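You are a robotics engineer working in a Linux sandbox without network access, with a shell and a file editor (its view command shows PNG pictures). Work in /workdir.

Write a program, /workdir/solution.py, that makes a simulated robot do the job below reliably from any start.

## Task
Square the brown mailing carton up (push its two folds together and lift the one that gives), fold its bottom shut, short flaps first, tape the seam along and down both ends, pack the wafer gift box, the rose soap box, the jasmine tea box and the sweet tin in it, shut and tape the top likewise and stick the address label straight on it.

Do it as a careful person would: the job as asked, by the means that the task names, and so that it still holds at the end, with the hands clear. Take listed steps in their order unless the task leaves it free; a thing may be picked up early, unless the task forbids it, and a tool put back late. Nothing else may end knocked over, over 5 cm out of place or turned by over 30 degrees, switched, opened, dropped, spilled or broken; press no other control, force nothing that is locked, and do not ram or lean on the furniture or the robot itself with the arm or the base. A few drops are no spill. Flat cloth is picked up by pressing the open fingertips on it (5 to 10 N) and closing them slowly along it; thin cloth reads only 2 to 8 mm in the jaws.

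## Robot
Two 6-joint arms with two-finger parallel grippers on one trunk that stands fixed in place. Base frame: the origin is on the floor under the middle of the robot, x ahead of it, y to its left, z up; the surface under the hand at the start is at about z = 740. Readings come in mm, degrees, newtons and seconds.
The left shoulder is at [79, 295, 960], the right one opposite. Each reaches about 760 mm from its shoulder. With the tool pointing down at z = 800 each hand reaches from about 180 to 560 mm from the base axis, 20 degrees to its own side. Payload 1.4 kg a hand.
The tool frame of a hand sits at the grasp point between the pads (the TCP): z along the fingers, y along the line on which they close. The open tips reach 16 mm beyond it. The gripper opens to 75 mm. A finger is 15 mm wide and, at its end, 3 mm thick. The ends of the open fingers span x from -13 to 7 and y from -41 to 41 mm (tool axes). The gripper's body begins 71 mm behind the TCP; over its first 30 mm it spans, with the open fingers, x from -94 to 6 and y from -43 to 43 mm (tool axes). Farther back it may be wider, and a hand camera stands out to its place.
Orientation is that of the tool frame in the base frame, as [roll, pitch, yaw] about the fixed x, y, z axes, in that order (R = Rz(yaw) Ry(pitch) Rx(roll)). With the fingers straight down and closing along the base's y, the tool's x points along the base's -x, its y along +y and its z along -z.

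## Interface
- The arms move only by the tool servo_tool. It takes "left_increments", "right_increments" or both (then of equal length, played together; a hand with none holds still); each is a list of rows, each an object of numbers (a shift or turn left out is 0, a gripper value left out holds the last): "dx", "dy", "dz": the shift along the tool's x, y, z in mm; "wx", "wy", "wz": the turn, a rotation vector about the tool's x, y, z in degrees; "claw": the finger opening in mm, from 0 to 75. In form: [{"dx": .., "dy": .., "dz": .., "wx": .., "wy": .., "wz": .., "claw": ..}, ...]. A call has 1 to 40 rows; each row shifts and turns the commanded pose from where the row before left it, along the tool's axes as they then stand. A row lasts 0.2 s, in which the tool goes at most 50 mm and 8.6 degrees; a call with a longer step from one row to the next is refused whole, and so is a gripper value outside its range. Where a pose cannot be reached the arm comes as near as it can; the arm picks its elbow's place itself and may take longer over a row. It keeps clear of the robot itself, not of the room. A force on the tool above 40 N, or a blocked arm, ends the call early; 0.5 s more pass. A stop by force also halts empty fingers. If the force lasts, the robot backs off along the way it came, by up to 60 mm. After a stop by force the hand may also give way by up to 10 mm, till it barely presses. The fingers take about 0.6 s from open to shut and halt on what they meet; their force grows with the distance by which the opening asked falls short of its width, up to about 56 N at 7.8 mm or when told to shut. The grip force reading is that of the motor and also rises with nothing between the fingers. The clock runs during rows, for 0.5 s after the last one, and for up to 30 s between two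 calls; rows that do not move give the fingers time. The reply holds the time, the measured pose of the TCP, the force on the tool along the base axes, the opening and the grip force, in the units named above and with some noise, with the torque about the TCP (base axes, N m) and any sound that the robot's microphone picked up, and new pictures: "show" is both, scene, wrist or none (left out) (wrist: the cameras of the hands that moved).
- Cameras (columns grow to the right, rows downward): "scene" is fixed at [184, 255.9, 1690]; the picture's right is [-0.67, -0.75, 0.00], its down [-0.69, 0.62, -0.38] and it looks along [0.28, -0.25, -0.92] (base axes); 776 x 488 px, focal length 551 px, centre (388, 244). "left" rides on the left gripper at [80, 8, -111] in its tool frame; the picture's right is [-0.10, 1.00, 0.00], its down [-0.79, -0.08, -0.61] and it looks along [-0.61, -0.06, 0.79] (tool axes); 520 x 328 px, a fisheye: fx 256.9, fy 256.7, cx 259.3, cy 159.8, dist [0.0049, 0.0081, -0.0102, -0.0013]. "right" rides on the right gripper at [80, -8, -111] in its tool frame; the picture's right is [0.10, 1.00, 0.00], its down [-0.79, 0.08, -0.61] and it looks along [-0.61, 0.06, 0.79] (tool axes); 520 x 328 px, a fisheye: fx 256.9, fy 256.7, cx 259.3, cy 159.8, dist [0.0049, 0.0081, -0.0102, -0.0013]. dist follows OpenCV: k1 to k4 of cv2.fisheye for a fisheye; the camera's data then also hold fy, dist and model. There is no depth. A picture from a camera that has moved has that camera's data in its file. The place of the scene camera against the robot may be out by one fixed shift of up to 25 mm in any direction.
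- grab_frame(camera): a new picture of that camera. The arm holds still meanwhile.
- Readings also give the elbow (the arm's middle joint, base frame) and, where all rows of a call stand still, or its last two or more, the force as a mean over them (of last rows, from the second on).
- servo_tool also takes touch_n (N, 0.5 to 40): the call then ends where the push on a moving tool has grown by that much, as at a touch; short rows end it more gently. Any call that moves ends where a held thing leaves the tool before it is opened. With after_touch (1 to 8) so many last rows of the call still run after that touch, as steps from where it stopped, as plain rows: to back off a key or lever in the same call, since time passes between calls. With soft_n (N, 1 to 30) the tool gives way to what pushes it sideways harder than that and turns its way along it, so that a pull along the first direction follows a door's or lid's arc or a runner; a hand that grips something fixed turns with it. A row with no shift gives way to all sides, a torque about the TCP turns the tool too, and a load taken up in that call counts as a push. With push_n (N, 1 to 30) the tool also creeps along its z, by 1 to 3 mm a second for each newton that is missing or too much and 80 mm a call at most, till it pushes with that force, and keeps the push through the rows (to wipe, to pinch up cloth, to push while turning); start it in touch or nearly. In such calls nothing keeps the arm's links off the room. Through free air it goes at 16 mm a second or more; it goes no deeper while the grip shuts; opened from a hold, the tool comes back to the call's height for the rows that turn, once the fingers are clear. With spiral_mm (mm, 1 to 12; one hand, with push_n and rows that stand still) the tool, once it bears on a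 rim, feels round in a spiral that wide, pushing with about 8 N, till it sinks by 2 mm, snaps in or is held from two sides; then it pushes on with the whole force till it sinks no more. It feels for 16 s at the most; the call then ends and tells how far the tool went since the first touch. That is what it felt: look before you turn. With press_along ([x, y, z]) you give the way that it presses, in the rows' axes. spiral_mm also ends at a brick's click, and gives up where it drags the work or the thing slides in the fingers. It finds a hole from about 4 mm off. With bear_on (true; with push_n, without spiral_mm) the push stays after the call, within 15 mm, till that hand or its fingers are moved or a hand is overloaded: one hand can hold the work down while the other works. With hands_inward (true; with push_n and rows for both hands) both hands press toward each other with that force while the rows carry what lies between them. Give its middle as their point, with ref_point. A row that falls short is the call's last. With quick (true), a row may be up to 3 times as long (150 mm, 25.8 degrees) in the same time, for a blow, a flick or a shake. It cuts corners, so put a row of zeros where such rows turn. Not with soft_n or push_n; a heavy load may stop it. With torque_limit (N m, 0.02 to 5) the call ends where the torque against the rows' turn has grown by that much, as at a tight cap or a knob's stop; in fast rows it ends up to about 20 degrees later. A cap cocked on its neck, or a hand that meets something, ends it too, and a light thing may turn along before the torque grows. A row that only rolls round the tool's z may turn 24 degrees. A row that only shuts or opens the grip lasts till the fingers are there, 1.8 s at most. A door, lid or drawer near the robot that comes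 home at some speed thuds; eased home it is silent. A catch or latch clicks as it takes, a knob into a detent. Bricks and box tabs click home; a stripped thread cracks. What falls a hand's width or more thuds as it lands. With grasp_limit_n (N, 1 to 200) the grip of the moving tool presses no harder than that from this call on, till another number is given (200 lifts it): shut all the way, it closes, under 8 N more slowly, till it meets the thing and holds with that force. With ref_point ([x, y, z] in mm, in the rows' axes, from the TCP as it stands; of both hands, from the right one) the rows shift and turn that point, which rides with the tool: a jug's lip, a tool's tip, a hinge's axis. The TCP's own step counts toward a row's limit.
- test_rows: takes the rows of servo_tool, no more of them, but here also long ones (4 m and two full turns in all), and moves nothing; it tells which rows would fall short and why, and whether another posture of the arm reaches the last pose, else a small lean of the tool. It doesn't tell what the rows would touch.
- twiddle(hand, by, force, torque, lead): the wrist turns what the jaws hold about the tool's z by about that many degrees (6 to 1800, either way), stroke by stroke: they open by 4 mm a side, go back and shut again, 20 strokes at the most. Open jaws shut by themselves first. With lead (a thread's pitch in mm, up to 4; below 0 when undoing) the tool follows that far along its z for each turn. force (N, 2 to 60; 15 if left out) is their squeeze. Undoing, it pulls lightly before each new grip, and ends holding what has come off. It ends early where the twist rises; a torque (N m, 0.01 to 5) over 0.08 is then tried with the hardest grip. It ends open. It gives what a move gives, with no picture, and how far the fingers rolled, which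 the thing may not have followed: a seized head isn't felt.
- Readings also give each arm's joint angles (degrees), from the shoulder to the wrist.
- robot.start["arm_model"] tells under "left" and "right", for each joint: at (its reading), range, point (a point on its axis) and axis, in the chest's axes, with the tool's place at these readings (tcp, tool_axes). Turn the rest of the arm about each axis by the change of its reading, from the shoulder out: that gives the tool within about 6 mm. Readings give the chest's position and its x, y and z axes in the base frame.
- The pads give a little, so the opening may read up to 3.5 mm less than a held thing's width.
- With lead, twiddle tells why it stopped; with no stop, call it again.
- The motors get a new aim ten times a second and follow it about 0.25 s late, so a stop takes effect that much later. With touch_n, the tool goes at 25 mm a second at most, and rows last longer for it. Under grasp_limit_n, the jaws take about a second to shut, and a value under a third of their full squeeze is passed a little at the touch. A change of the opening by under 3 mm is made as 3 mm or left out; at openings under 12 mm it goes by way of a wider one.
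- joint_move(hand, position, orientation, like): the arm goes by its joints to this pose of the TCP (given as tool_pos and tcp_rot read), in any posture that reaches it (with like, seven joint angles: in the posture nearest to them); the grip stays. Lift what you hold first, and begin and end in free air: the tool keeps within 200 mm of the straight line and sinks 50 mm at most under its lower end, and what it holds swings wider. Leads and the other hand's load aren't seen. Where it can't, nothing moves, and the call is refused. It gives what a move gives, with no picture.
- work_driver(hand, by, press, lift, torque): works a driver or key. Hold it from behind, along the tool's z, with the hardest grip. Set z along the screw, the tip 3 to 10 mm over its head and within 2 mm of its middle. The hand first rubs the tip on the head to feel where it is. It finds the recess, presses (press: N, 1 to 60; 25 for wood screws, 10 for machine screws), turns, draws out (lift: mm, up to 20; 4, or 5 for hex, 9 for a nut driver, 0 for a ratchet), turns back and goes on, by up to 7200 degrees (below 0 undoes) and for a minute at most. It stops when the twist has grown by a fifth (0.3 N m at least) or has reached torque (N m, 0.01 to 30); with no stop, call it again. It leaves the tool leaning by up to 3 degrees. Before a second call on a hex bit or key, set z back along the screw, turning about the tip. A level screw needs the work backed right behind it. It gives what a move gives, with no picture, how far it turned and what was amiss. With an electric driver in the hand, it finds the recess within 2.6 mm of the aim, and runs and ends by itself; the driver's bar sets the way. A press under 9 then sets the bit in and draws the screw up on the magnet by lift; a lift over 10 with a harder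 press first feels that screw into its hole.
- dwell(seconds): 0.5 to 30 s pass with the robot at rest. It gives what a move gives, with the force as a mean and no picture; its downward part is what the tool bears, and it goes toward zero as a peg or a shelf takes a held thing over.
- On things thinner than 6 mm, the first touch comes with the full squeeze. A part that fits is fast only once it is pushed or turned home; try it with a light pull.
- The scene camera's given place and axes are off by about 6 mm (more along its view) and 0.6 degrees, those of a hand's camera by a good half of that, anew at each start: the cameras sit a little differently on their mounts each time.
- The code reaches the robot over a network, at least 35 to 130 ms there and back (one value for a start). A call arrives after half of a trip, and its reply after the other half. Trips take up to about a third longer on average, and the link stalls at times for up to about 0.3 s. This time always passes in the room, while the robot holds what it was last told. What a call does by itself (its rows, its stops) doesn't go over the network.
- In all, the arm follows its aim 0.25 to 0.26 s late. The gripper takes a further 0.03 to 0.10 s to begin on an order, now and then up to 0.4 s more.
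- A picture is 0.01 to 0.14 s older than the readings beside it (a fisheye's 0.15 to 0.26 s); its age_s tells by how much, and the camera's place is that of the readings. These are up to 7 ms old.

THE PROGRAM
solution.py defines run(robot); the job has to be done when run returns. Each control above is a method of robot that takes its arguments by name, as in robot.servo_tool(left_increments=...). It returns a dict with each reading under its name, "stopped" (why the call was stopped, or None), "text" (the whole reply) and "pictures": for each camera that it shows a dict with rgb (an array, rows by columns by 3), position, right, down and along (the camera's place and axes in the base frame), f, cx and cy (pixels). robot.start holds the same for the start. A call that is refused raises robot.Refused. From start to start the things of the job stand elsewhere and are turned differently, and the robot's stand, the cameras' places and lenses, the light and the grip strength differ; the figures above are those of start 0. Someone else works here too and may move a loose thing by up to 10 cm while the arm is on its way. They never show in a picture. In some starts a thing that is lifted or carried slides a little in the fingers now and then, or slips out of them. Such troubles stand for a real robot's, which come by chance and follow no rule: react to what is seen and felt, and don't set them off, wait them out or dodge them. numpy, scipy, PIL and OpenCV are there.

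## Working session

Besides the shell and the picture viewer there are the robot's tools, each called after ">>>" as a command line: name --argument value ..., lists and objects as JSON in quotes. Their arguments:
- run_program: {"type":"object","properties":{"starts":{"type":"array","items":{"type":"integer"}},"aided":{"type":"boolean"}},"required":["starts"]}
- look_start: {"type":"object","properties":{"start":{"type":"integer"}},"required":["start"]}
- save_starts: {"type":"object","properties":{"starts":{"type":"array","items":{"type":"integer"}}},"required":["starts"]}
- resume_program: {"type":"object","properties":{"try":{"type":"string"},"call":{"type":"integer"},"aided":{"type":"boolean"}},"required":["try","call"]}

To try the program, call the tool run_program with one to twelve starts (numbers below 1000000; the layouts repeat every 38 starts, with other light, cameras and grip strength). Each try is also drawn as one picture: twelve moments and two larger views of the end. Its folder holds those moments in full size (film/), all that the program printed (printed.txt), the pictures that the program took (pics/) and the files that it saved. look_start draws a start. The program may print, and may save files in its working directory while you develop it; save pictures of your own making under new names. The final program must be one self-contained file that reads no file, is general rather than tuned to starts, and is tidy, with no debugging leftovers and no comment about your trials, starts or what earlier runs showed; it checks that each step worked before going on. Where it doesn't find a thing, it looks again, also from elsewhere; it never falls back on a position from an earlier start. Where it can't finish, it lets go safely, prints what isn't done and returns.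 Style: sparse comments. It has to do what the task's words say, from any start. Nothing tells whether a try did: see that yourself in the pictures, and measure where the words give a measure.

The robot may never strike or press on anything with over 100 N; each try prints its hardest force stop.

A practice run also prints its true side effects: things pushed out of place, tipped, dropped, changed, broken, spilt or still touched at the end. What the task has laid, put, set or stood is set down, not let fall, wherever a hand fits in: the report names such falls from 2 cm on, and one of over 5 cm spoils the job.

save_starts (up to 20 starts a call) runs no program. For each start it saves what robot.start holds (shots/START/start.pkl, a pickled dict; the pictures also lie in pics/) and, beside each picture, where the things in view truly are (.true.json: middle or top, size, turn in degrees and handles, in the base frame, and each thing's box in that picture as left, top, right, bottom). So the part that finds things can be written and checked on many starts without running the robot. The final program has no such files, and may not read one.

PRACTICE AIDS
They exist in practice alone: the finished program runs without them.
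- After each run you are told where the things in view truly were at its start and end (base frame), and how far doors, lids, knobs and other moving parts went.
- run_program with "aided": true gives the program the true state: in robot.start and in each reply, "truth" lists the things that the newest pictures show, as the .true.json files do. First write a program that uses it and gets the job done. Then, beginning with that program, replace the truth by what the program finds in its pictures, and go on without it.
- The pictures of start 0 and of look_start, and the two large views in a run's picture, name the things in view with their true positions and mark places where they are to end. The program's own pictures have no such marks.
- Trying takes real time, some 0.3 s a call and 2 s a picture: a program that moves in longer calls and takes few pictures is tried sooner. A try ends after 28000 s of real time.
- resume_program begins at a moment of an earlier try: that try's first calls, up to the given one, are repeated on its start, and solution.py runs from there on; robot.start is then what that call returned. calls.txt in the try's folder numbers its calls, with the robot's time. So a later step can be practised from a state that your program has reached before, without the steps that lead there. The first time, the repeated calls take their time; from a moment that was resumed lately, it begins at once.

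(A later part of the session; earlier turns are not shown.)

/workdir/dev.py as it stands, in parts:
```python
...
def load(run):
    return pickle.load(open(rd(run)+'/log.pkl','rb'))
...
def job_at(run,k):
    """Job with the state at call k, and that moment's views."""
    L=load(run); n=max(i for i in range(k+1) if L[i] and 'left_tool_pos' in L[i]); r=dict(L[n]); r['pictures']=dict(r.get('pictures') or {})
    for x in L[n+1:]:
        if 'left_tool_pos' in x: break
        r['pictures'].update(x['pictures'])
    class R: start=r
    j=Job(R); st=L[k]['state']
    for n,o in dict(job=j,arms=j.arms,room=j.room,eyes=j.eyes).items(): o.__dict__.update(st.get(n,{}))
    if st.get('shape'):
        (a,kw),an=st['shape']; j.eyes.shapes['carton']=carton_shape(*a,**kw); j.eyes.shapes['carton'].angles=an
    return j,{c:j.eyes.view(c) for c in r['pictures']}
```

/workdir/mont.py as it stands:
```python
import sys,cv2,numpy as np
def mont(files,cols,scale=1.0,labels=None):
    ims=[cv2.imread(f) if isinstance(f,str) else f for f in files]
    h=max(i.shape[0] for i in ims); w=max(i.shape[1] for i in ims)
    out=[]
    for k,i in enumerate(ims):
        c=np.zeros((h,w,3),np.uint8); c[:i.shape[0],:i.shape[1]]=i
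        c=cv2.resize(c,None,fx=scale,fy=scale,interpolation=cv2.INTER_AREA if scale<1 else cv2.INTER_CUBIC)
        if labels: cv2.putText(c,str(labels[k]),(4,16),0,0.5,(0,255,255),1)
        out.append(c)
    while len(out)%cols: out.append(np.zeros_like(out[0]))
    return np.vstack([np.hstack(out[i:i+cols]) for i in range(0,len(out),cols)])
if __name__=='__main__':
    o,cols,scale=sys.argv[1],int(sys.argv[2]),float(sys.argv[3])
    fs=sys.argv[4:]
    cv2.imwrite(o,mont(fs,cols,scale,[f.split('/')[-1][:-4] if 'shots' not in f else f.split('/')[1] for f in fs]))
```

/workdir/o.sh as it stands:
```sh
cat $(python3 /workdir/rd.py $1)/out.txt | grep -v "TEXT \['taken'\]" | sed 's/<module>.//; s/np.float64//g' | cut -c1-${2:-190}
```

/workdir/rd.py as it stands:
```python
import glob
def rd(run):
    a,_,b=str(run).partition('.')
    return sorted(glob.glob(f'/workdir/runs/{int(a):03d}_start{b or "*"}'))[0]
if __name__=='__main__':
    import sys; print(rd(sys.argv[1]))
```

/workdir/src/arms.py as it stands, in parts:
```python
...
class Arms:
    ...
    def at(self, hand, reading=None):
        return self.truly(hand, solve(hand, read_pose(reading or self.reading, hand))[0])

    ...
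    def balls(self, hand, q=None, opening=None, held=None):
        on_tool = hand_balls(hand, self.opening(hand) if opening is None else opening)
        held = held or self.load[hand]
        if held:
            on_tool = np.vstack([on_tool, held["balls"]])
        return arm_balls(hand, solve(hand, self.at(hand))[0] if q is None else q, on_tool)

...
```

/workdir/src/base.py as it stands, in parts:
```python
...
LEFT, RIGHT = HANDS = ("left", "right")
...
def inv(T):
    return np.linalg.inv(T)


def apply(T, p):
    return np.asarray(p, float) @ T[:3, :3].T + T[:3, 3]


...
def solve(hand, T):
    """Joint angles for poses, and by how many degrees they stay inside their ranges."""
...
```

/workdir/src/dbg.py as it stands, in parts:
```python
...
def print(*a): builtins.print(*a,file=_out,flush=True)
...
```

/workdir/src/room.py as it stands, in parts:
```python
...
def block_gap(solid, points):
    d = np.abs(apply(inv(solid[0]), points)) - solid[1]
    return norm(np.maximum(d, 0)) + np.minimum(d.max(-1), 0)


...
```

>>> run_program --starts '[35,0,1,5]' --aided true

```text
start 35: the program ran to its end; ended at 470 s after 241 calls; force stops 0; side effects: pc soap was dropped, not set down; rose soap box was let fall 7 cm into its place; picture: runs/057_start35/film.png
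truly, at the start (base frame, mm): wafer gift box middle [528.0, 251.0, 757.0], turned 78.0 degrees; brown mailing carton inside top [383.0, 0.0, 818.0], turned -94.0 degrees; rose soap box middle [658.0, -63.0, 755.0], turned 145.0 degrees; jasmine tea box middle [656.0, 37.0, 759.0], turned -59.0 degrees; sweet tin middle [623.0, -199.0, 757.0], turned 97.0 degrees; address label middle [377.0, 256.0, 815.0], turned -94.0 degrees; brown mailing carton back bottom flap middle [328.0, -146.0, 751.0], turned to 0.0 degrees (shut 90.0, open 0.0); brown mailing carton back wall middle [416.0, -153.0, 751.0], turned to 178.0 degrees (shut 90.0, open 0.0); brown mailing carton front bottom flap middle [339.0, 3.0, 742.0], turned to 0.0 degrees (shut 90.0, open 0.0); brown mailing carton left bottom flap middle [345.0, 33.0, 748.0], turned to 0.0 degrees (shut 90.0, open 0.0); brown mailing carton left wall middle [430.0, 27.0, 748.0], turned to 2.0 degrees (shut 90.0, open 0.0); label feeder middle [403.0, 254.0, 777.0], turned -94.0 degrees; brown mailing carton back top flap middle [505.0, -160.0, 751.0], turned to 0.0 degrees (shut 90.0, open 0.0); brown mailing carton front top flap middle [516.0, -10.0, 742.0], turned to 0.0 degrees (shut 90.0, open 0.0); brown mailing carton left top flap middle [515.0, 20.0, 748.0], turned to 0.0 degrees (shut 90.0, open 0.0); red tape gun middle [411.0, -414.0, 769.0], turned 6.0 degrees
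truly, at the end (base frame, mm): brown mailing carton middle [349.0, -94.0, 792.0], turned 125.0 degrees; wafer gift box middle [415.0, 13.0, 764.0], turned 124.0 degrees; brown mailing carton inside top [412.0, -50.0, 748.0], turned 125.0 degrees; rose soap box middle [649.0, -57.0, 755.0], turned 142.0 degrees; jasmine tea box middle [655.0, 38.0, 759.0], turned -59.0 degrees; sweet tin middle [623.0, -199.0, 757.0], turned 97.0 degrees; address label middle [377.0, 256.0, 815.0], turned -94.0 degrees; brown mailing carton left top flap middle [473.0, -137.0, 877.0], turned to 1.2 degrees (shut 90.0, open 0.0); brown mailing carton back top flap middle [476.0, -4.0, 881.0], turned to -3.5 degrees (shut 90.0, open 0.0); carton leaflet middle [815.0, -108.0, 873.0], turned -94.0 degrees; brown mailing carton left wall middle [473.0, -137.0, 792.0], turned to 89.5 degrees (shut 90.0, open 0.0); brown mailing carton back wall middle [474.0, -5.0, 792.0], turned to 90.5 degrees (shut 90.0, open 0.0); brown mailing carton left bottom flap middle [451.0, -106.0, 746.0], turned to 90.0 degrees (shut 90.0, open 0.0); red tape gun middle [419.0, -434.0, 769.0], turned 37.0 degrees; brown mailing carton back bottom flap middle [443.0, -27.0, 742.0], turned to 90.3 degrees (shut 90.0, open 0.0); brown mailing carton front top flap middle [350.0, -94.0, 881.0], turned to 1.1 degrees (shut 90.0, open 0.0)
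truly, parts that move: brown mailing carton back bottom flap turns from 90 (shut) to 0 (open) degrees: 0 at the start, -18.5 to 90.3 on the way, 90.3 at the end; brown mailing carton back wall turns from 90 (shut) to 0 (open) degrees: 178 at the start, 45 to 178 on the way, 90.5 at the end; brown mailing carton front bottom flap turns from 90 (shut) to 0 (open) degrees: 0 at the start, 0 to 90.3 on the way, 90.3 at the end; brown mailing carton left bottom flap turns from 90 (shut) to 0 (open) degrees: 0 at the start, 0 to 145.3 on the way, 90 at the end; brown mailing carton left wall turns from 90 (shut) to 0 (open) degrees: 2 at the start, 2 to 135 on the way, 89.5 at the end; brown mailing carton back top flap turns from 90 (shut) to 0 (open) degrees: 0 at the start, -17.6 to 1.4 on the way, -3.5 at the end; brown mailing carton front top flap turns from 90 (shut) to 0 (open) degrees: 0 at the start, -0.7 to 6 on the way, 1.1 at the end; brown mailing carton left top flap turns from 90 (shut) to 0 (open) degrees: 0 at the start, 0 to 4 on the way, 1.2 at the end

start 0: the program ran to its end; ended at 325 s after 174 calls; force stops 0; side effects: none; picture: runs/057_start0/film.png
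truly, at the start (base frame, mm): wafer gift box middle [612.0, 263.0, 757.0], turned 159.0 degrees; brown mailing carton inside top [342.0, 15.0, 818.0], turned -107.0 degrees; rose soap box middle [601.0, -78.0, 755.0], turned -165.0 degrees; jasmine tea box middle [581.0, 135.0, 759.0], turned 31.0 degrees; sweet tin middle [616.0, 22.0, 757.0], turned 54.0 degrees; address label middle [376.0, 350.0, 815.0], turned -86.0 degrees; brown mailing carton back wall middle [340.0, -141.0, 751.0], turned to 178.0 degrees (shut 90.0, open 0.0); brown mailing carton back bottom flap middle [255.0, -115.0, 751.0], turned to 0.0 degrees (shut 90.0, open 0.0); label feeder middle [402.0, 352.0, 777.0], turned -86.0 degrees; brown mailing carton back top flap middle [425.0, -167.0, 751.0], turned to 0.0 degrees (shut 90.0, open 0.0); brown mailing carton front bottom flap middle [300.0, 28.0, 742.0], turned to 0.0 degrees (shut 90.0, open 0.0); brown mailing carton left wall middle [394.0, 31.0, 748.0], turned to 2.0 degrees (shut 90.0, open 0.0); brown mailing carton left bottom flap middle [312.0, 56.0, 748.0], turned to 0.0 degrees (shut 90.0, open 0.0); brown mailing carton front top flap middle [470.0, -24.0, 742.0], turned to 0.0 degrees (shut 90.0, open 0.0); brown mailing carton left top flap middle [475.0, 6.0, 748.0], turned to 0.0 degrees (shut 90.0, open 0.0); red tape gun middle [500.0, -383.0, 769.0], turned 11.0 degrees
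truly, at the end (base frame, mm): brown mailing carton middle [474.0, -28.0, 866.0], turned 99.0 degrees; wafer gift box middle [612.0, 263.0, 757.0], turned 159.0 degrees; brown mailing carton inside top [399.0, -40.0, 911.0], turned 99.0 degrees; rose soap box middle [601.0, -78.0, 755.0], turned -165.0 degrees; jasmine tea box middle [581.0, 135.0, 759.0], turned 31.0 degrees; sweet tin middle [616.0, 22.0, 757.0], turned 54.0 degrees; address label middle [376.0, 350.0, 815.0], turned -86.0 degrees; brown mailing carton right bottom flap middle [387.0, 28.0, 913.0], turned to 90.0 degrees (shut 90.0, open 0.0); brown mailing carton right wall middle [381.0, 66.0, 866.0], turned to 89.6 degrees (shut 90.0, open 0.0); brown mailing carton back bottom flap middle [360.0, -45.0, 917.0], turned to 90.3 degrees (shut 90.0, open 0.0); brown mailing carton front bottom flap middle [437.0, -34.0, 917.0], turned to 90.3 degrees (shut 90.0, open 0.0); brown mailing carton back wall middle [322.0, -51.0, 866.0], turned to 90.4 degrees (shut 90.0, open 0.0); brown mailing carton right top flap middle [382.0, 66.0, 782.0], turned to 0.0 degrees (shut 90.0, open 0.0); brown mailing carton left bottom flap middle [409.0, -107.0, 913.0], turned to 90.0 degrees (shut 90.0, open 0.0); brown mailing carton back top flap middle [323.0, -51.0, 778.0], turned to 1.1 degrees (shut 90.0, open 0.0); brown mailing carton front top flap middle [474.0, -28.0, 778.0], turned to 0.3 degrees (shut 90.0, open 0.0)
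truly, parts that move: brown mailing carton back wall turns from 90 (shut) to 0 (open) degrees: 178 at the start, 45 to 178 on the way, 90.4 at the end; brown mailing carton back bottom flap turns from 90 (shut) to 0 (open) degrees: 0 at the start, -26.7 to 90.3 on the way, 90.3 at the end; brown mailing carton back top flap turns from 90 (shut) to 0 (open) degrees: 0 at the start, 0 to 1.8 on the way, 1.1 at the end; brown mailing carton front bottom flap turns from 90 (shut) to 0 (open) degrees: 0 at the start, 0 to 90.3 on the way, 90.3 at the end; brown mailing carton left wall turns from 90 (shut) to 0 (open) degrees: 2 at the start, 2 to 135 on the way, 89.6 at the end; brown mailing carton left bottom flap turns from 90 (shut) to 0 (open) degrees: 0 at the start, -0.2 to 144.4 on the way, 90 at the end; brown mailing carton front top flap turns from 90 (shut) to 0 (open) degrees: 0 at the start, 0 to 7.2 on the way, 0.3 at the end; brown mailing carton left top flap turns from 90 (shut) to 0 (open) degrees: 0 at the start, 0 to 0 on the way, 0 at the end

start 1: the program ran to its end; ended at 736 s after 417 calls; force stops 1, the hardest at 44 N; side effects: parcel back top is still touched; parcel front top is still touched; parcel left top is still touched; picture: runs/057_start1/film.png
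truly, at the start (base frame, mm): wafer gift box middle [701.0, 30.0, 757.0], turned 104.0 degrees; brown mailing carton inside top [339.0, -12.0, 818.0], turned -111.0 degrees; rose soap box middle [573.0, -183.0, 755.0], turned 32.0 degrees; jasmine tea box middle [590.0, -70.0, 759.0], turned -159.0 degrees; sweet tin middle [511.0, -354.0, 757.0], turned 105.0 degrees; address label middle [353.0, 199.0, 815.0], turned -104.0 degrees; label feeder middle [378.0, 193.0, 777.0], turned -104.0 degrees; brown mailing carton left bottom flap middle [313.0, 31.0, 748.0], turned to 0.0 degrees (shut 90.0, open 0.0); brown mailing carton front bottom flap middle [298.0, 4.0, 742.0], turned to 0.0 degrees (shut 90.0, open 0.0); brown mailing carton left wall middle [392.0, 0.0, 748.0], turned to 2.0 degrees (shut 90.0, open 0.0); brown mailing carton back wall middle [327.0, -168.0, 751.0], turned to 178.0 degrees (shut 90.0, open 0.0); brown mailing carton back bottom flap middle [244.0, -136.0, 751.0], turned to 0.0 degrees (shut 90.0, open 0.0); brown mailing carton back top flap middle [409.0, -200.0, 751.0], turned to 0.0 degrees (shut 90.0, open 0.0); brown mailing carton left top flap middle [471.0, -31.0, 748.0], turned to 0.0 degrees (shut 90.0, open 0.0); brown mailing carton front top flap middle [464.0, -60.0, 742.0], turned to 0.0 degrees (shut 90.0, open 0.0)
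truly, at the end (base frame, mm): brown mailing carton middle [486.0, -87.0, 826.0], turned -71.0 degrees; brown mailing carton inside top [425.0, -109.0, 765.0], turned -71.0 degrees; jasmine tea box middle [430.0, -47.0, 790.0], turned -70.0 degrees; sweet tin middle [462.0, -114.0, 789.0], turned -27.0 degrees; address label middle [353.0, 199.0, 815.0], turned -104.0 degrees; brown mailing carton back top flap middle [356.0, -131.0, 870.0], turned to 52.1 degrees (shut 90.0, open 0.0); brown mailing carton left top flap middle [360.0, -15.0, 891.0], turned to -2.0 degrees (shut 90.0, open 0.0); brown mailing carton front top flap middle [452.0, -98.0, 905.0], turned to 26.6 degrees (shut 90.0, open 0.0); brown mailing carton right top flap middle [428.0, -179.0, 857.0], turned to 86.8 degrees (shut 90.0, open 0.0); brown mailing carton back wall middle [344.0, -136.0, 791.0], turned to 89.6 degrees (shut 90.0, open 0.0); brown mailing carton left wall middle [379.0, -11.0, 808.0], turned to 90.4 degrees (shut 90.0, open 0.0); brown mailing carton back bottom flap middle [390.0, -120.0, 751.0], turned to 90.0 degrees (shut 90.0, open 0.0); brown mailing carton right wall middle [450.0, -212.0, 809.0], turned to 90.4 degrees (shut 90.0, open 0.0); brown mailing carton front bottom flap middle [462.0, -96.0, 768.0], turned to 90.0 degrees (shut 90.0, open 0.0); label feeder middle [378.0, 193.0, 777.0], turned -104.0 degrees; carton leaflet middle [728.0, -318.0, 873.0], turned -105.0 degrees
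truly, parts that move: brown mailing carton left bottom flap turns from 90 (shut) to 0 (open) degrees: 0 at the start, 0 to 145.1 on the way, 89.7 at the end; brown mailing carton front bottom flap turns from 90 (shut) to 0 (open) degrees: 0 at the start, 0 to 90.3 on the way, 90 at the end; brown mailing carton left wall turns from 90 (shut) to 0 (open) degrees: 2 at the start, 2 to 135 on the way, 90.4 at the end; brown mailing carton back wall turns from 90 (shut) to 0 (open) degrees: 178 at the start, 45 to 178 on the way, 89.6 at the end; brown mailing carton back bottom flap turns from 90 (shut) to 0 (open) degrees: 0 at the start, -22.9 to 90.3 on the way, 90 at the end; brown mailing carton back top flap turns from 90 (shut) to 0 (open) degrees: 0 at the start, -16.6 to 52.1 on the way, 52.1 at the end; brown mailing carton left top flap turns from 90 (shut) to 0 (open) degrees: 0 at the start, -12.7 to 6.2 on the way, -2 at the end; brown mailing carton front top flap turns from 90 (shut) to 0 (open) degrees: 0 at the start, -8.4 to 26.6 on the way, 26.6 at the end

start 5: the program ran to its end; ended at 117 s after 59 calls; force stops 0; side effects: none; picture: runs/057_start5/film.png
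truly, at the start (base frame, mm): brown mailing carton middle [435.0, 128.0, 742.0], turned -81.0 degrees; wafer gift box middle [289.0, 255.0, 757.0], turned -162.0 degrees; brown mailing carton inside top [391.0, 121.0, 818.0], turned -81.0 degrees; rose soap box middle [657.0, -80.0, 755.0], turned 24.0 degrees; jasmine tea box middle [636.0, 124.0, 759.0], turned -113.0 degrees; sweet tin middle [696.0, 37.0, 757.0], turned -152.0 degrees; address label middle [326.0, 369.0, 815.0], turned -81.0 degrees; label feeder middle [351.0, 373.0, 777.0], turned -81.0 degrees; brown mailing carton left bottom flap middle [346.0, 145.0, 748.0], turned to 0.0 degrees (shut 90.0, open 0.0); brown mailing carton left wall middle [430.0, 158.0, 748.0], turned to 2.0 degrees (shut 90.0, open 0.0); brown mailing carton front bottom flap middle [347.0, 114.0, 742.0], turned to 0.0 degrees (shut 90.0, open 0.0); brown mailing carton left top flap middle [514.0, 171.0, 748.0], turned to 0.0 degrees (shut 90.0, open 0.0); red tape gun middle [514.0, -275.0, 769.0], turned 19.0 degrees; brown mailing carton front top flap middle [523.0, 142.0, 742.0], turned to 0.0 degrees (shut 90.0, open 0.0); brown mailing carton back bottom flap middle [371.0, -34.0, 751.0], turned to 0.0 degrees (shut 90.0, open 0.0); brown mailing carton back wall middle [459.0, -20.0, 751.0], turned to 178.0 degrees (shut 90.0, open 0.0)
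truly, at the end (base frame, mm): brown mailing carton middle [335.0, -55.0, 866.0], turned -69.0 degrees; wafer gift box middle [289.0, 255.0, 757.0], turned -162.0 degrees; brown mailing carton inside top [407.0, -28.0, 911.0], turned -69.0 degrees; rose soap box middle [657.0, -80.0, 755.0], turned 24.0 degrees; jasmine tea box middle [636.0, 124.0, 759.0], turned -113.0 degrees; sweet tin middle [696.0, 37.0, 757.0], turned -152.0 degrees; address label middle [326.0, 369.0, 815.0], turned -81.0 degrees; brown mailing carton back bottom flap middle [491.0, -27.0, 955.0], turned to -6.3 degrees (shut 90.0, open 0.0); brown mailing carton right bottom flap middle [448.0, -142.0, 951.0], turned to -0.0 degrees (shut 90.0, open 0.0); brown mailing carton left bottom flap middle [374.0, 59.0, 951.0], turned to 0.0 degrees (shut 90.0, open 0.0); brown mailing carton back wall middle [487.0, -28.0, 866.0], turned to 100.9 degrees (shut 90.0, open 0.0); brown mailing carton front bottom flap middle [335.0, -55.0, 955.0], turned to 0.0 degrees (shut 90.0, open 0.0); brown mailing carton right wall middle [449.0, -142.0, 866.0], turned to 79.1 degrees (shut 90.0, open 0.0); brown mailing carton left wall middle [374.0, 59.0, 866.0], turned to 79.1 degrees (shut 90.0, open 0.0); brown mailing carton back top flap middle [487.0, -28.0, 778.0], turned to 0.0 degrees (shut 90.0, open 0.0); brown mailing carton right top flap middle [448.0, -142.0, 782.0], turned to -0.0 degrees (shut 90.0, open 0.0)
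truly, parts that move: brown mailing carton left bottom flap turns from 90 (shut) to 0 (open) degrees: 0 at the start, 0 to 0 on the way, 0 at the end; brown mailing carton left wall turns from 90 (shut) to 0 (open) degrees: 2 at the start, 2 to 135 on the way, 79.1 at the end; brown mailing carton front bottom flap turns from 90 (shut) to 0 (open) degrees: 0 at the start, 0 to 0 on the way, 0 at the end; brown mailing carton left top flap turns from 90 (shut) to 0 (open) degrees: 0 at the start, 0 to 3.5 on the way, 1.3 at the end; brown mailing carton front top flap turns from 90 (shut) to 0 (open) degrees: 0 at the start, 0 to 0.1 on the way, 0.1 at the end; brown mailing carton back bottom flap turns from 90 (shut) to 0 (open) degrees: 0 at the start, -26.5 to 0.8 on the way, -6.3 at the end; brown mailing carton back wall turns from 90 (shut) to 0 (open) degrees: 178 at the start, 45 to 178 on the way, 100.9 at the end; brown mailing carton back top flap turns from 90 (shut) to 0 (open) degrees: 0 at the start, 0 to 0.1 on the way, 0 at the end
```

```bash
cat /tmp/dall.txt | grep -v "steps 27 |$"
```

```text
2 spot [410. -50.] steps 25 |   stand the carton up 0.5 (20 45 3 |   take the label -7.7 (65 -30) (15 |  ease left -8: spare 11 at 1 [ 37 -3 163 18 128 -48]; robot -15 at [1  | Trouble: no room or reach to take the label |
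3 spot [420. -80.] steps 1 |   slide the carton -27.4 (0 60 8)  |  ease right -27: spare -1 at 2 [ 3 -5 174 -6 84 49]; robot -55 at [ 4  | Trouble: no room or reach to slide the carton |
8 spot [410. -50.] steps 27 |   stand the carton up -2.7 (0 45 5 |  ease left -3: spare 21 at 1 [-75 1 152 -42 81 46]; robot -5 at [ 1 12 |
12 spot [440. -70.] steps 15 | Trouble: the carton will not turn |
13 spot [410. -50.] steps 27 |  ease right -3: spare 6 at 1 [ 8 67 37 68 39 -74]; sweet tin -5 at [ 0 |   take the label -2.1 (65 -30) (15 |  ease left -2: spare 4 at 1 [ 23 -10 170 2 124 -75]; robot -4 at [ 1 2 |
14 spot [410. -50.] steps 25 |   take the label -6.2 (65 -15) (15 |  ease left -6: spare 10 at 1 [ 46 -15 164 16 114 -61]; robot -12 at [1 | Trouble: no room or reach to take the label |
16 spot [410. -50.] steps 1 |   set the wafer gift box down -50. | Trouble: no room or reach to set the wafer gift box down |
19 spot [410. -50.] steps 13 |   set the wafer gift box down -8.1 |  ease right -142: spare -92 at 1 [34 76 23 92 72 53]; carton -33 at [  |  ease right -10: spare -9 at 1 [ 54 73 23 76 110 -106]; feeder -20 at  | Trouble: no room or reach to set the wafer gift box down |
20 spot [400.  40.] steps 3 |   stand the carton up -5.0 (-20 45 |  ease left -5: spare 45 at 9 [-19 19 89 26 131 30]; robot -10 at [ 1 1 | Trouble: no room or reach to stand the carton up |
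22 spot [410. -50.] steps 25 |   take the label -10.1 (65 -30) (1 |  ease left -10: spare 12 at 1 [ 44 -1 161 20 128 -45]; robot -20 at [  | Trouble: no room or reach to take the label |
23 spot [410. -50.] steps 13 |   set the wafer gift box down -50. | Trouble: no room or reach to set the wafer gift box down |
24 spot [410. -50.] steps 25 |   get at the folds 0.6 {'left': (0 |   take the label -5.2 (65 -30) (15 |  ease left -5: spare 15 at 1 [ 40 1 159 21 128 -43]; robot -10 at [1 6 | Trouble: no room or reach to take the label |
25 spot [410. -70.] steps 3 |   stand the carton up -5.0 (0 45 5 |  ease left -5: spare 49 at 1 [-82 22 125 -34 74 43]; robot -10 at [ 1  | Trouble: no room or reach to stand the carton up |
26 spot [410. -50.] steps 27 |   stand the carton up -0.2 (-20 45 |  ease left -0: spare 16 at 9 [-32 40 50 52 117 26]; robot -0 at [ 1 14 |
34 spot [410. -50.] steps 25 |   take the label -19.5 (65 -30) (1 |  ease left -19: spare -4 at 1 [ 34 -26 177 10 124 -77]; robot -39 at [ | Trouble: no room or reach to take the label |
37 spot [410. -60.] steps 25 |   stand the carton up -2.6 (-20 45 |  ease left -3: spare 25 at 1 [-79 5 148 -40 70 41]; robot -5 at [ 1 12 |   take the label -22.9 (65 0) (15, |  ease left -23: spare -0 at 1 [ 3 -65 174 46 88 -94]; robot -46 at [1  | Trouble: no room or reach to take the label |
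```

```bash
cd /workdir && cat > t.sh <<'E'
sh /workdir/o.sh $1 ${3:-150} | grep -v '^  File\|^    [~a-zA-SU-Z^]\|^       *[~^]\|^Traceback\|^      gun' | sed 's/ \(rose\|wafer\|jasmine\|sweet\) [a-z]* *\[[^;]*;//g' | tail -${2:-12}
E
for s in 35 0 5; do echo "--- $s"; sh t.sh 57.$s 16; done
```

```text
--- 35
#233 pick/travel l t 457.8 [646 -69 856] e [ -3 -10  17] F [-2.   2.6  0.3] op 74.5
    T bbf=90 btf=-3 bw=90 fbf=90 lbf=90 ltf=1 lw=89 c inside [412 -50 748] 125.0 ; jas
    T bbf=90 btf=-3 bw=90 fbf=90 lbf=90 ltf=1 lw=89 c inside [412 -50 748] 125.0 ; jas
   rose soap box [(29, 0.88, 35)]
   chose fetch the rose soap box 2.1 ((-18.0 10 -24) 50 left 0) (639, 0.2s)
   chose set the rose soap box down 7.2 T(340,-245,740,-40) (1709, 0.7s)
#236 take_good/pick l t 460.1 [640 -60 810] e [-5 -8  4] F [ 0.3 -0.7  0. ] op 74.5
#237 pick/settle l t 461.5 [643 -62 780] e [ -3 -10  16] F [0.9 0.2 0.2] op 74.5
#238 pick/settle l t 462.6 [643 -61 777] e [ -3 -11  18] F [-0.2 -0.4  0.4] op 74.5
#239 pick/grip l t 464.7 [642 -62 774] e [ -3 -13  15] F [-0.7  0.2  0.5] op 56.3
#240 take_good/pick l t 466.2 [641 -61 830] e [-5 -9  7] F [ 7.9 -4.6 -1.9] op 56.3
#241 put/travel l t 469.5 [ 632 -115  950] e [316 110 127] F [ 6.3 -5.3  0. ] op 39.5
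  TEXT ['stopped in row 4 (left hand): the held thing left the tool; the commanded pose is now the measured one']
<run_path>.Trouble: stopped in row 4 (left hand): the held thing left the tool; the commanded pose is now the measured one

=== end at call 241
--- 0
   gun [(141, 0.7, 39), (141, 0.69, 39), (10, 0.03, 15), (51, 0.32, 18), (140, 0.69, 38), (18, 0.08, 9), (21, 0.11, 15)]
#167 take_gun/pick r t 310.4 [ 462 -430  814] e [-10 -12   2] F [-1.4  1.6  0.7] op 55.7
#168 pick/settle r t 311.8 [ 463 -432  773] e [ -9 -14   3] F [0.6 0.8 0.1] op 55.7
#169 pick/settle r t 312.8 [ 462 -431  769] e [-10 -14   2] F [-0.3 -0.8  0.4] op 55.7
#170 pick/grip r t 313.7 [ 461 -430  768] e [-10 -13   1] F [-1.1 -0.   0.9] op 21.8
#171 take_gun/pick r t 315.3 [ 462 -431  825] e [ -9 -12  -5] F [-0.7  0.3 -5.9] op 21.8
#172 tape/travel r t 320.5 [ 429 -251 1116] e [-6 -8 27] F [ 1.3  0.4 -2.2] op 21.8
   chose brace the carton 27.5 0 (1, 0.0s)
#173 tape/travel l t 323.1 [382  43 979] e [-3 -4  6] F [ 2.3 -2.  -0.1] op 59.9
#174 steps/tape l t 325.0 [380  45 926] e [-1 -6 20] F [-0.4 -0.2  0. ] op 59.9
#174 steps/tape r t 325.0 [ 430 -233 1092] e [-3 -5 51] F [0.4 0.5 0.2] op 0.0
  TEXT ['heard: thud', 'stopped in row 6 (right hand): the held thing left the tool; the commanded pose is now the measured one']
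               RIGHT: self.roller(wall - 20, rim - 68, 92)}, speed=70)
<run_path>.Slipped: something slipped out of the right hand

=== end at call 174
--- 5
   carton [(930, 0.91, 144)]
   chose stand the carton up 9.4 (0 35 45 left) (8, 0.0s)
#53 stand_up/travel l t 104.9 [262 -19 966] e [-4  3  1] F [ 0.5 -1.1 -1.2] op 59.8
#54 steps/stand_up l t 106.9 [299 -20 909] e [-4  6  1] F [-0.3  1.1  1.2] op 59.8
#55 stand_up/grip l t 108.0 [308 -31 935] e [ 5 -5 28] F [-1.   0.3  2.4] op 2.8
#56 steps/stand_up l t 112.4 [ 484  -21 1014] e [1 5 4] F [-1.  -0.7 -2.1] op 2.5
#57 steps/stand_up l t 114.2 [487 -24 993] e [ 4  2 17] F [ 1.7 -1.9  4.5] op 2.6
#58 stand_up/grip l t 115.4 [484 -22 979] e [1 4 4] F [-0.3  0.4  0.8] op 55.2
#59 steps/stand_up l t 116.8 [ 480  -23 1015] e [ 0  4 -3] F [-0.7  0.8 -1.1] op 55.2
=== 3 stand_up ['bottom'] done at call 59
   chose move the tape gun -99.0 None (0, 2.6s)
eback (most recent call last):
                        lambda o: min(rate(T, o[1]), rate(*o)), "move the tape gun")
<run_path>.Trouble: no room or reach to move the tape gun

=== end at call 59
```

```bash
cd /workdir && ls runs/057_start0/film runs/057_start0 | head -30; cat runs/057_start0/printed.txt | tail -5; python3 - <<'E'
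import cv2,glob
from mont import mont
F=sorted(glob.glob('runs/057_start0/film/*.png')); print([ (f[-20:],cv2.imread(f).shape) for f in F[-3:]])
cv2.imwrite('v/a.png',mont([cv2.imread(f) for f in F[-2:]],2,0.7,['a','b']))
E
```

```text
runs/057_start0:
calls.txt
film
film.png
log.pkl
out.txt
pics
printed.txt
solution.py

runs/057_start0/film:
00_0s.png
01_28s.png
02_46s.png
03_75s.png
04_100s.png
05_122s.png
06_152s.png
07_176s.png
08_200s.png
09_242s.png
10_288s.png
11_325s.png
[('rt0/film/09_242s.png', (400, 640, 3)), ('rt0/film/10_288s.png', (400, 640, 3)), ('rt0/film/11_325s.png', (400, 640, 3))]
```

View /workdir/v/a.png

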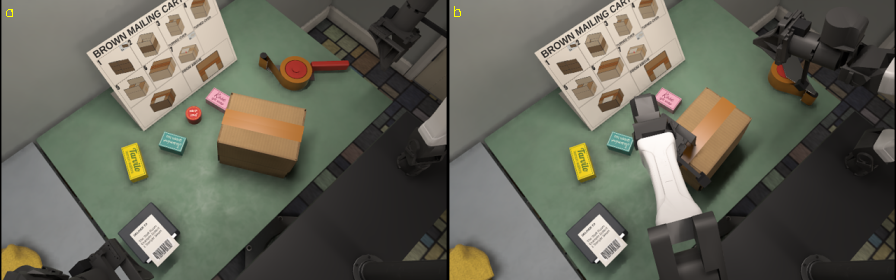

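```bash
cd /workdir; sh o.sh 57.1 330 | awk '/=== 12 /,0' | grep -E "===|   at|TEXT|fold_short|  T .*" | grep -B1 -A1 -E "===|   at|TEXT|fold_short" | sed 's/T bbf=90//; s/[a-z]*bf=[0-9]* //g; s/[blr]w=[0-9]* //g' | cut -c1-230 | uniq
```

```text
=== 12 stand_up ['top'] done at call 203
    T ftf=1 ltf=1 rtf=0 wafer gi [701  30 757] 104.0 0; c inside [414 -55 748] 123.0 ; rose soa [ 573 -183  755] 32.0 0; jasmine  [590 -70 759] -159.0 0; sweet ti [ 511 -354  757] 105.0 0;
--
     btf=-3 ftf=1 ltf=1 wafer gi [ 416 -247  757] 160.0 0; c inside [416 -53 748] 123.0 ; rose soa [ 573 -183  755] 32.0 0; jasmine  [590 -70 759] -159.0 0; sweet ti [ 511 -354  757] 105.0 0;
   at [31.5 37.7 53. ] for [27.  39.1 48.5]
     btf=-3 ftf=1 rtf=0 wafer gi [413   1 780] 122.0 15; rose soa [ 573 -183  755] 32.0 0; jasmine  [590 -70 759] -159.0 0; sweet ti [ 511 -354  757] 105.0 0;
     btf=-3 ftf=1 rtf=0 wafer gi [413   1 780] 122.0 15; c inside [416 -53 748] 123.0 ; rose soa [ 573 -183  755] 32.0 0; jasmine  [590 -70 759] -159.0 0; sweet ti [ 511 -354  757] 105.0 0;
=== 13 pack ['wafer gift box'] done at call 238
    T ftf=1 ltf=1 rtf=0 wafer gi [416   3 764] 123.0 0; c inside [416 -53 748] 123.0 ; rose soa [ 573 -183  755] 32.0 0; jasmine  [590 -70 759] -159.0 0; sweet ti [ 511 -354  757] 105.0 0;
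--
     btf=-3 ftf=1 ltf=1 wafer gi [416   3 764] 123.0 0; c inside [416 -53 748] 123.0 ; rose soa [ 577 -177  755] 80.0 0; jasmine  [590 -70 759] -159.0 0; sweet ti [ 511 -354  757] 105.0 0;
   at [ 36.9 -39.8  57.5] for [ 28.1 -43.5  44.4]
     btf=-3 ftf=1 ltf=1 wafer gi [417   2 765] 122.0 1; rose soa [480 -85 787] -53.0 19; jasmine  [590 -70 759] -159.0 0; sweet ti [ 511 -354  757] 105.0 0;
  TEXT ['the right forearm leant on something, up to 9 N']
=== 14 pack ['rose soap box'] done at call 274
    T ftf=1 ltf=1 rtf=0 wafer gi [423   5 764] 123.0 0; c inside [423 -51 748] 124.0 ; rose soa [483 -80 762] -51.0 0; jasmine  [590 -70 759] -159.0 0; sweet ti [ 511 -354  757] 105.0 0;
--
    T btf=-3 ltf=1 rtf=62 wafer gi [ 401 -110  764] -64.0 0; c inside [409 -58 748] -57.0 ; rose soa [349 -20 762] 124.0 0; jasmine  [596 -65 759] -167.0 0; sweet ti [ 511 -354  757] 105.0 0;
=== 15 turn [(212.53767779197437)] done at call 324 (no readings)
     btf=-3 ftf=-1 rtf=62 wafer gi [ 401 -110  764] -64.0 0; c inside [409 -58 748] -57.0 ; rose soa [349 -20 762] 124.0 0; jasmine  [596 -65 759] -167.0 0; sweet ti [ 511 -354  757] 105.0 0;
--
     btf=-3 ftf=-1 rtf=62 wafer gi [ 401 -110  764] -64.0 0; c inside [409 -58 748] -57.0 ; rose soa [349 -20 762] 124.0 0; jasmine  [ 580 -181  759] -101.0 0; sweet ti [ 511 -354  757] 105.0 0;
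   at [28.8 36.2 66.5] for [26.  41.7 52.2]
     btf=-3 ftf=-1 ltf=1 rtf=133 wafer gi [ 402 -111  764] -64.0 0; rose soa [350 -20 762] 124.0 0; jasmine  [404   3 792] -58.0 17; sweet ti [ 511 -354  757] 105.0 0;
=== 16 pack ['jasmine tea box'] done at call 355
     btf=-3 ltf=1 rtf=74 wafer gi [ 403 -122  764] -65.0 0; c inside [411 -70 748] -58.0 ; rose soa [352 -31 762] 123.0 0; jasmine  [409  -6 766] -57.0 0; sweet ti [ 511 -354  757] 105.0 0;
--
     btf=-3 rtf=74 wafer gi [ 403 -122  764] -65.0 0; c inside [411 -70 748] -58.0 ; rose soa [352 -31 762] 123.0 0; jasmine  [409  -6 766] -57.0 0; sweet ti [ 511 -354  757] 105.0 0;
  TEXT ['the right forearm leant on something, up to 4 N']
   at [ 31.  -43.5  60.8] for [ 26.8 -43.5  49.3]
    T btf=-3 ftf=-1 ltf=-1 rtf=136 rose soa [366 -43 762] 119.0 0; sweet ti [463 -96 787] -14.0 17;
     btf=-3 ftf=-1 rtf=136 wafer gi [ 412 -137  764] -68.0 0; rose soa [366 -43 762] 119.0 0; jasmine  [425 -21 766] -61.0 0; sweet ti [463 -96 787] -14.0 17;
=== 17 pack ['sweet tin'] done at call 385
=== 18 ready_gun [] done at call 385
     btf=-3 ltf=-1 rtf=74 wafer gi [ 409 -141  764] -67.0 0; c inside [423 -85 748] -62.0 ; rose soa [366 -43 762] 119.0 0; jasmine  [425 -21 766] -61.0 0; sweet ti [468 -83 763] -18.0 6;
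--
     btf=-3 ltf=-1 rtf=74 wafer gi [ 409 -141  764] -67.0 0; c inside [423 -85 748] -62.0 ; rose soa [366 -43 762] 119.0 0; jasmine  [425 -21 766] -61.0 0; sweet ti [468 -83 763] -18.0 6;
#390 fold_short/travel r t 683.2 [ 440 -197  950] e [-7 -4  1] F [ 0.9 -0.1  0.5] op 70.6
#391 fold_short/travel l t 686.0 [347  -5 950] e [-1 -1  1] F [-1.5  2.1 -1.5] op 70.8
#392 steps/fold_short l t 687.2 [347  -8 908] e [-1 -4  3] F [ 2.1 -2.1  1. ] op 70.8
#392 steps/fold_short r t 687.2 [ 442 -196  907] e [-6 -3  2] F [2.9 1.7 1.2] op 70.6
#393 steps/fold_short l t 688.4 [348  -8 906] e [ 0 -4  2] F [-0.2 -0.   0.2] op 2.5
#393 steps/fold_short r t 688.4 [ 441 -197  905] e [-6 -4  1] F [0.1 0.2 0.2] op 0.0
#394 steps/fold_short l t 689.9 [344  26 906] e [  1 -13   1] F [ 1.  -2.   0.1] op 2.5
#394 steps/fold_short r t 689.9 [ 410 -165  902] e [-6 -4 -3] F [1.  0.7 0.1] op 0.0
#395 steps/fold_short l t 691.1 [342  27 907] e [-3 -5  3] F [-2.4  2.4 -0.4] op 29.4
#395 steps/fold_short r t 691.1 [ 406 -156  902] e [-7 -2 -3] F [ 0.7 -0.3 -0.3] op 30.0
#396 steps/fold_short l t 699.7 [349 -10 847] e [ 23 -52  54] F [-1.6 -0.3 18.2] op 29.8
#396 steps/fold_short r t 699.7 [ 384 -131  813] e [-20  18   6] F [-1.8  5.7  0. ] op 29.6
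#397 steps/fold_short l t 705.5 [349 -10 847] e [ 23 -52  54] F [-1.4 -0.4 17.7] op 29.8
#397 steps/fold_short r t 705.5 [ 384 -131  813] e [-20  18   6] F [-1.7  5.  -0. ] op 29.6
#398 steps/fold_short l t 707.9 [357 -16 960] e [ 4 -4 -3] F [-0.4  0.  -2.2] op 29.4
#398 steps/fold_short r t 707.9 [ 385 -120  971] e [-6 -4  7] F [3.1 3.  0.8] op 30.0
=== 19 fold_short ['top'] done at call 398
     btf=-3 ftf=-1 rtf=78 wafer gi [ 406 -157  764] -74.0 0; c inside [ 427 -104  748] -69.0 ; rose soa [376 -55 762] 112.0 0; jasmine  [436 -41 766] -68.0 0; sweet ti [ 472 -107  763] -25.0 6;
--
     btf=-3 ftf=25 ltf=-1 rtf=82 wafer gi [ 405 -157  769] -75.0 5; c inside [ 427 -104  755] -70.0 ; rose soa [376 -55 766] 111.0 5; jasmine  [436 -41 775] -69.0 5; sweet ti [ 471 -108  774] -26.0 8;
  TEXT ['stopped in row 16 (left hand): the force on the tool passed its limit at 44 N (the readings are from after the stop); the commanded pose is now the measured one']
=== end at call 417
```

```bash
cd /workdir && sh t.sh 57.1 999 200 | awk '/=== 14 /,/=== 15/' | sed 's/T bbf=90//; s/[a-z]*bf=[0-9]* //g; s/[blr]w=[0-9]* //g' | grep -v "park\|travel" | cut -c1-120 | uniq; grep -n "grab_frame" runs/057_start1/calls.txt | awk -F: '$1>265 && $1<325' | cut -c1-120 | head -30
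```

```text
=== 14 pack ['rose soap box'] done at call 274
    T ftf=1 ltf=1 rtf=0 c inside [423 -51 748] 124.0 ; sweet ti [ 511 -354  7
   carton [(983, 0.86, 133)]
   chose turn the carton 12.1 (82.53767779197437 -56.838986564950346 -40.0 40.0 78.8) (2, 0.0s)
#281 turn/carry l t 510.9 [492  41 827] e [-3 -5  3] F [ 0.1 -0.4  0.4] op 0.0
#281 turn/carry r t 510.9 [ 346 -138  836] e [-7 -1 10] F [-1.8  1.1  0.4] op 22.3
#282 turn/carry l t 516.9 [353  19 821] e [-29  19 -37] F [-2.2  3.6 -1.7] op 0.0
#282 turn/carry r t 516.9 [ 449 -126  823] e [ 17 -24  -9] F [ 3.2 -4.7  1.2] op 0.0
     btf=-3 ftf=1 c inside [401 -53 748] -158.0 ; sweet 
#284 turn/carry l t 518.5 [332  36 847] e [-1 -6 -4] F [ 0.6 -1.1 -1.3] op 0.0
#284 turn/carry r t 518.5 [ 476 -148  846] e [-6 -1 -3] F [-5.2  0.3  0.1] op 0.0
    T btf=-3 ftf=1 rtf=0 c inside [400 -54 748] -157.0 ; sweet ti [ 511 -354 
   carton [(983, 0.91, 141)]
   chose turn the carton 13.3 (76.53767779197443 22.889589245754223 22.889589245754223 46.0 78.8) (2, 0.0s)
#292 turn/carry l t 531.3 [356  43 828] e [-3 -7  2] F [-0.4  0.8  0.2] op 0.0
#292 turn/carry r t 531.3 [ 434 -158  825] e [-6 -2  1] F [-2.6 -0.3  0.7] op 19.3
#293 turn/carry l t 534.7 [355  11 832] e [-24  16 -27] F [-4.1  5.7  1.3] op 0.0
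#293 turn/carry r t 534.7 [ 455 -126  821] e [ 18 -28 -10] F [ 2.2 -6.4  0.4] op 0.0
     btf=-3 ftf=1 rtf=0 c inside [411 -54 748] -140.0 ; sweet 
#295 turn/carry l t 536.3 [320  28 851] e [-3 -7  0] F [ 1.6 -0.2 -2.2] op 0.0
#295 turn/carry r t 536.3 [ 485 -142  846] e [-6 -2 -2] F [-3.4  0.4  0.6] op 0.0
    T btf=-3 ftf=1 rtf=0 c inside [410 -53 748] -140.0 ; sweet ti [ 511 -354  757] 
   carton [(1052, 0.89, 139)]
   chose turn the carton 11.7 (0.0 -50.23815604120239 -40.0 32.537677791974346 108.8) (2, 0.0s)
#304 turn/carry l t 551.8 [498  58 826] e [-2 -6  2] F [1.1 0.5 1.7] op 0.0
#304 turn/carry r t 551.8 [ 356 -139  905] e [34 21 79] F [-1.3 -2.8 25.1] op 18.1
#305 turn/carry l t 556.5 [357  51 827] e [-14  20 -27] F [ 0.8  5.7 -0.5] op 0.0
#305 turn/carry r t 556.5 [ 433 -138  860] e [-10  -8  28] F [-1.2 -8.2 17.1] op 0.0
    T btf=-3 ftf=-4 ltf=1 rtf=81 c inside [381 -62 757] -83.0 ; swee
#307 turn/carry l t 558.2 [324  73 847] e [-4 -4 -4] F [-1.2  0.2 -1.3] op 0.0
#307 turn/carry r t 558.2 [ 454 -177  849] e [-31   4   0] F [-6.2  1.4  9.2] op 0.0
     btf=-3 ftf=-1 rtf=62 c inside [ 392 -228  748] -79.0 ; sweet ti [
   carton [(137, 0.2, 44), (840, 0.81, 132)]
   chose turn the carton 11.2 (0.0 10.735368428081927 10.735368428081927 32.53767779197432 108.8) (1, 0.0s)
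#316 turn/carry l t 571.4 [367 -94 830] e [ 1 -7  5] F [ 0.5 -0.2  0.3] op 0.0
#316 turn/carry r t 571.4 [ 405 -377  824] e [-11 -12  -1] F [0.5 0.4 1.6] op 30.0
#317 turn/carry l t 576.6 [351  41 830] e [-20  11 -23] F [-2.5  4.4  0.1] op 0.0
#317 turn/carry r t 576.6 [ 455 -164  825] e [ 13 -34  -7] F [ 2.  -6.2  0.4] op 0.0
     btf=-3 ltf=1 rtf=62 c inside [409 -58 748] -58.0 ; swee
#319 turn/carry l t 578.2 [324  73 846] e [-5 -4 -5] F [ 0.2 -1.1 -1.1] op 0.0
#319 turn/carry r t 578.2 [ 477 -188  848] e [-9 -8 -1] F [-2.8  0.5 -0.5] op 0.0
    T btf=-3 ltf=1 rtf=62 c inside [409 -58 748] -57.0 ; sweet ti [ 511 -35
   carton [(926, 0.82, 134)]
=== 15 turn [(212.53767779197437)] done at call 324 (no readings)
271:271 495.2 s grab_frame
272:272 495.2 s grab_frame
276:276 503.5 s grab_frame
277:277 503.6 s grab_frame
278:278 503.6 s grab_frame
283:283 516.9 s grab_frame
287:287 523.8 s grab_frame
288:288 523.8 s grab_frame
289:289 523.9 s grab_frame
294:294 534.7 s grab_frame
298:298 541.6 s grab_frame
299:299 541.7 s grab_frame
300:300 541.8 s grab_frame
306:306 556.6 s grab_frame
311:311 564.1 s grab_frame
312:312 564.2 s grab_frame
313:313 564.2 s grab_frame
318:318 576.7 s grab_frame
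322:322 583.3 s grab_frame
323:323 583.4 s grab_frame
324:324 583.5 s grab_frame
```

```bash
cd /workdir && cat > /tmp/g.py <<'E'
from dev import *
def rep(run,k):
    L=load(run)
    while 'left_tool_pos' not in L[k]: k-=1
    j,v=job_at(run,k); a=j.arms; a.load[RIGHT]=None
    b=a.balls(RIGHT); S=j.eyes.places['carton']
    G=np.array([block_gap(x,b[0])-b[1] for x in j.room.solids['carton']])
    o=np.argsort(G.min(0))[:6]
    print(run,k,'leant' in L[k]['text'],[(int(i),int(G[:,i].argmin()),int(G[:,i].min()),np.int_(apply(inv(S),b[0][i])).tolist()) for i in o], np.int_(solve(RIGHT,a.at(RIGHT))[0]))
for run in ('57.1','57.35','50.35','50.14'):
    import re
    t=open(rd(run)+'/out.txt').read().split('\n')
    for i,l in enumerate(t):
        if l.startswith('   at'):
            k=[int(x[1:].split()[0]) for x in t[:i] if x.startswith('#')][-1]; print(l); rep(run,k)
rep('57.1',304)
E
python3 - < /tmp/g.py
```

```text
   at [31.5 37.7 53. ] for [27.  39.1 48.5]
57.1 234 False [(25, 1, -4, [56, -69, 202]), (7, 0, 5, [53, -53, 87]), (21, 10, 8, [-8, -65, 195]), (5, 0, 9, [54, -14, 78]), (6, 1, 9, [50, 9, 109]), (0, 0, 9, [60, 39, 49])] [26 45 93 27 67 84]
   at [ 36.9 -39.8  57.5] for [ 28.1 -43.5  44.4]
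57.1 270 False [(25, 1, -5, [58, 75, 202]), (17, 0, -1, [60, 51, 90]), (15, 0, 2, [61, 12, 82]), (10, 0, 3, [66, -42, 55]), (21, 4, 3, [-6, 68, 195]), (11, 0, 3, [64, -35, 63])] [ 43  47  90  29 115 -79]
   at [28.8 36.2 66.5] for [26.  41.7 52.2]
57.1 351 False [(25, 1, 5, [51, -76, 212]), (21, 10, 6, [-13, -71, 204]), (7, 0, 9, [49, -55, 98]), (5, 0, 12, [51, -16, 90]), (0, 0, 12, [57, 38, 63]), (1, 0, 13, [54, 31, 72])] [25 42 97 26 65 83]
   at [ 31.  -43.5  60.8] for [ 26.8 -43.5  49.3]
57.1 381 True [(25, 1, -1, [53, 73, 204]), (17, 0, 5, [53, 48, 92]), (21, 4, 6, [-11, 65, 198]), (15, 0, 8, [55, 9, 85]), (10, 0, 9, [60, -46, 58]), (11, 0, 10, [57, -38, 67])] [ 41  43  96  27 115 -79]
   at [30.3 37.1 54.7] for [27.  39.1 48.5]
57.35 224 False [(25, 1, 0, [54, -69, 204]), (7, 0, 6, [52, -53, 89]), (5, 0, 10, [53, -15, 80]), (0, 0, 10, [59, 38, 51]), (21, 10, 10, [-10, -65, 197]), (6, 1, 11, [49, 9, 111])] [27 43 96 26 67 83]
   at [26.8 36.1 53.1] for [25.  37.4 48.5]
50.35 208 False [(25, 1, 2, [51, -67, 204]), (7, 0, 10, [48, -54, 89]), (24, 4, 11, [-20, 77, 191]), (21, 10, 12, [-13, -64, 197]), (5, 0, 13, [50, -15, 80]), (0, 0, 14, [55, 37, 49])] [26 44 94 27 68 83]
   at [ 3.9 33.3 76.4] for [-26.1  38.3  44.6]
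50.35 252 True [(25, 1, -8, [83, -72, 206]), (6, 1, 17, [44, 6, 122]), (9, 10, 19, [31, -61, 124]), (7, 0, 20, [38, -56, 101]), (19, 10, 21, [-12, -61, 129]), (8, 1, 21, [33, -10, 142])] [25 54 68 66 71 82]
   at [  0.6 -31.3  80.6] for [-24.  -38.3  52.4]
50.35 286 True [(25, 1, -6, [83, 76, 208]), (9, 4, 17, [-14, 63, 134]), (19, 4, 19, [29, 63, 128]), (16, 1, 21, [40, -4, 125]), (20, 4, 21, [13, 50, 177]), (17, 1, 23, [35, 58, 105])] [ 42  55  66  69 108 -80]
   at [ 31.6 -41.1  81.5] for [ 24.8 -43.5  49.3]
50.35 319 False [(17, 1, 5, [54, 51, 109]), (15, 1, 8, [55, 12, 104]), (10, 0, 8, [60, -43, 79]), (11, 0, 9, [58, -36, 87]), (13, 0, 9, [57, -14, 93]), (12, 0, 11, [55, -32, 102])] [ 43  43  91  31 118 -80]
   at [27.7 33.5 50.3] for [25.  37.4 48.5]
50.14 206 False [(25, 1, -2, [52, -71, 201]), (21, 10, 6, [-12, -67, 193]), (7, 0, 9, [49, -56, 86]), (5, 0, 12, [51, -18, 76]), (6, 1, 13, [46, 6, 107]), (0, 0, 13, [56, 35, 46])] [26 45 93 26 68 84]
   at [-0.  33.6 77.1] for [-26.1  38.3  44.6]
50.14 239 True [(25, 1, -9, [82, -71, 205]), (9, 10, 19, [28, -61, 123]), (6, 1, 19, [41, 6, 121]), (19, 10, 20, [-15, -61, 129]), (8, 1, 23, [30, -11, 142]), (20, 10, 24, [12, -49, 173])] [26 53 69 65 70 84]
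   at [  0.1 -33.9  78.4] for [-24.  -38.3  52.4]
50.14 271 True [(25, 1, -8, [82, 74, 206]), (9, 4, 20, [-14, 60, 132]), (19, 4, 21, [28, 60, 126]), (16, 1, 21, [40, -7, 123]), (18, 1, 23, [31, 9, 144]), (20, 4, 24, [13, 47, 176])] [ 42  56  65  70 107 -78]
   at [ 43.7 -42.   77.9] for [ 24.8 -43.5  49.3]
50.14 304 False [(17, 1, -5, [64, 50, 109]), (10, 0, -3, [73, -44, 77]), (15, 0, -2, [66, 11, 102]), (11, 0, -2, [70, -37, 85]), (13, 0, -1, [68, -15, 91]), (12, 0, 0, [66, -33, 100])] [ 43  45  89  30 117 -78]
57.1 304 False [(13, 4, -8, [-61, 104, 152]), (12, 4, -5, [-42, 110, 153]), (5, 7, -2, [-83, 100, 183]), (11, 4, 0, [-40, 96, 145]), (2, 4, 0, [-39, 95, 174]), (4, 4, 2, [-47, 107, 187])] [  4   5 142  -7  48  57]
```

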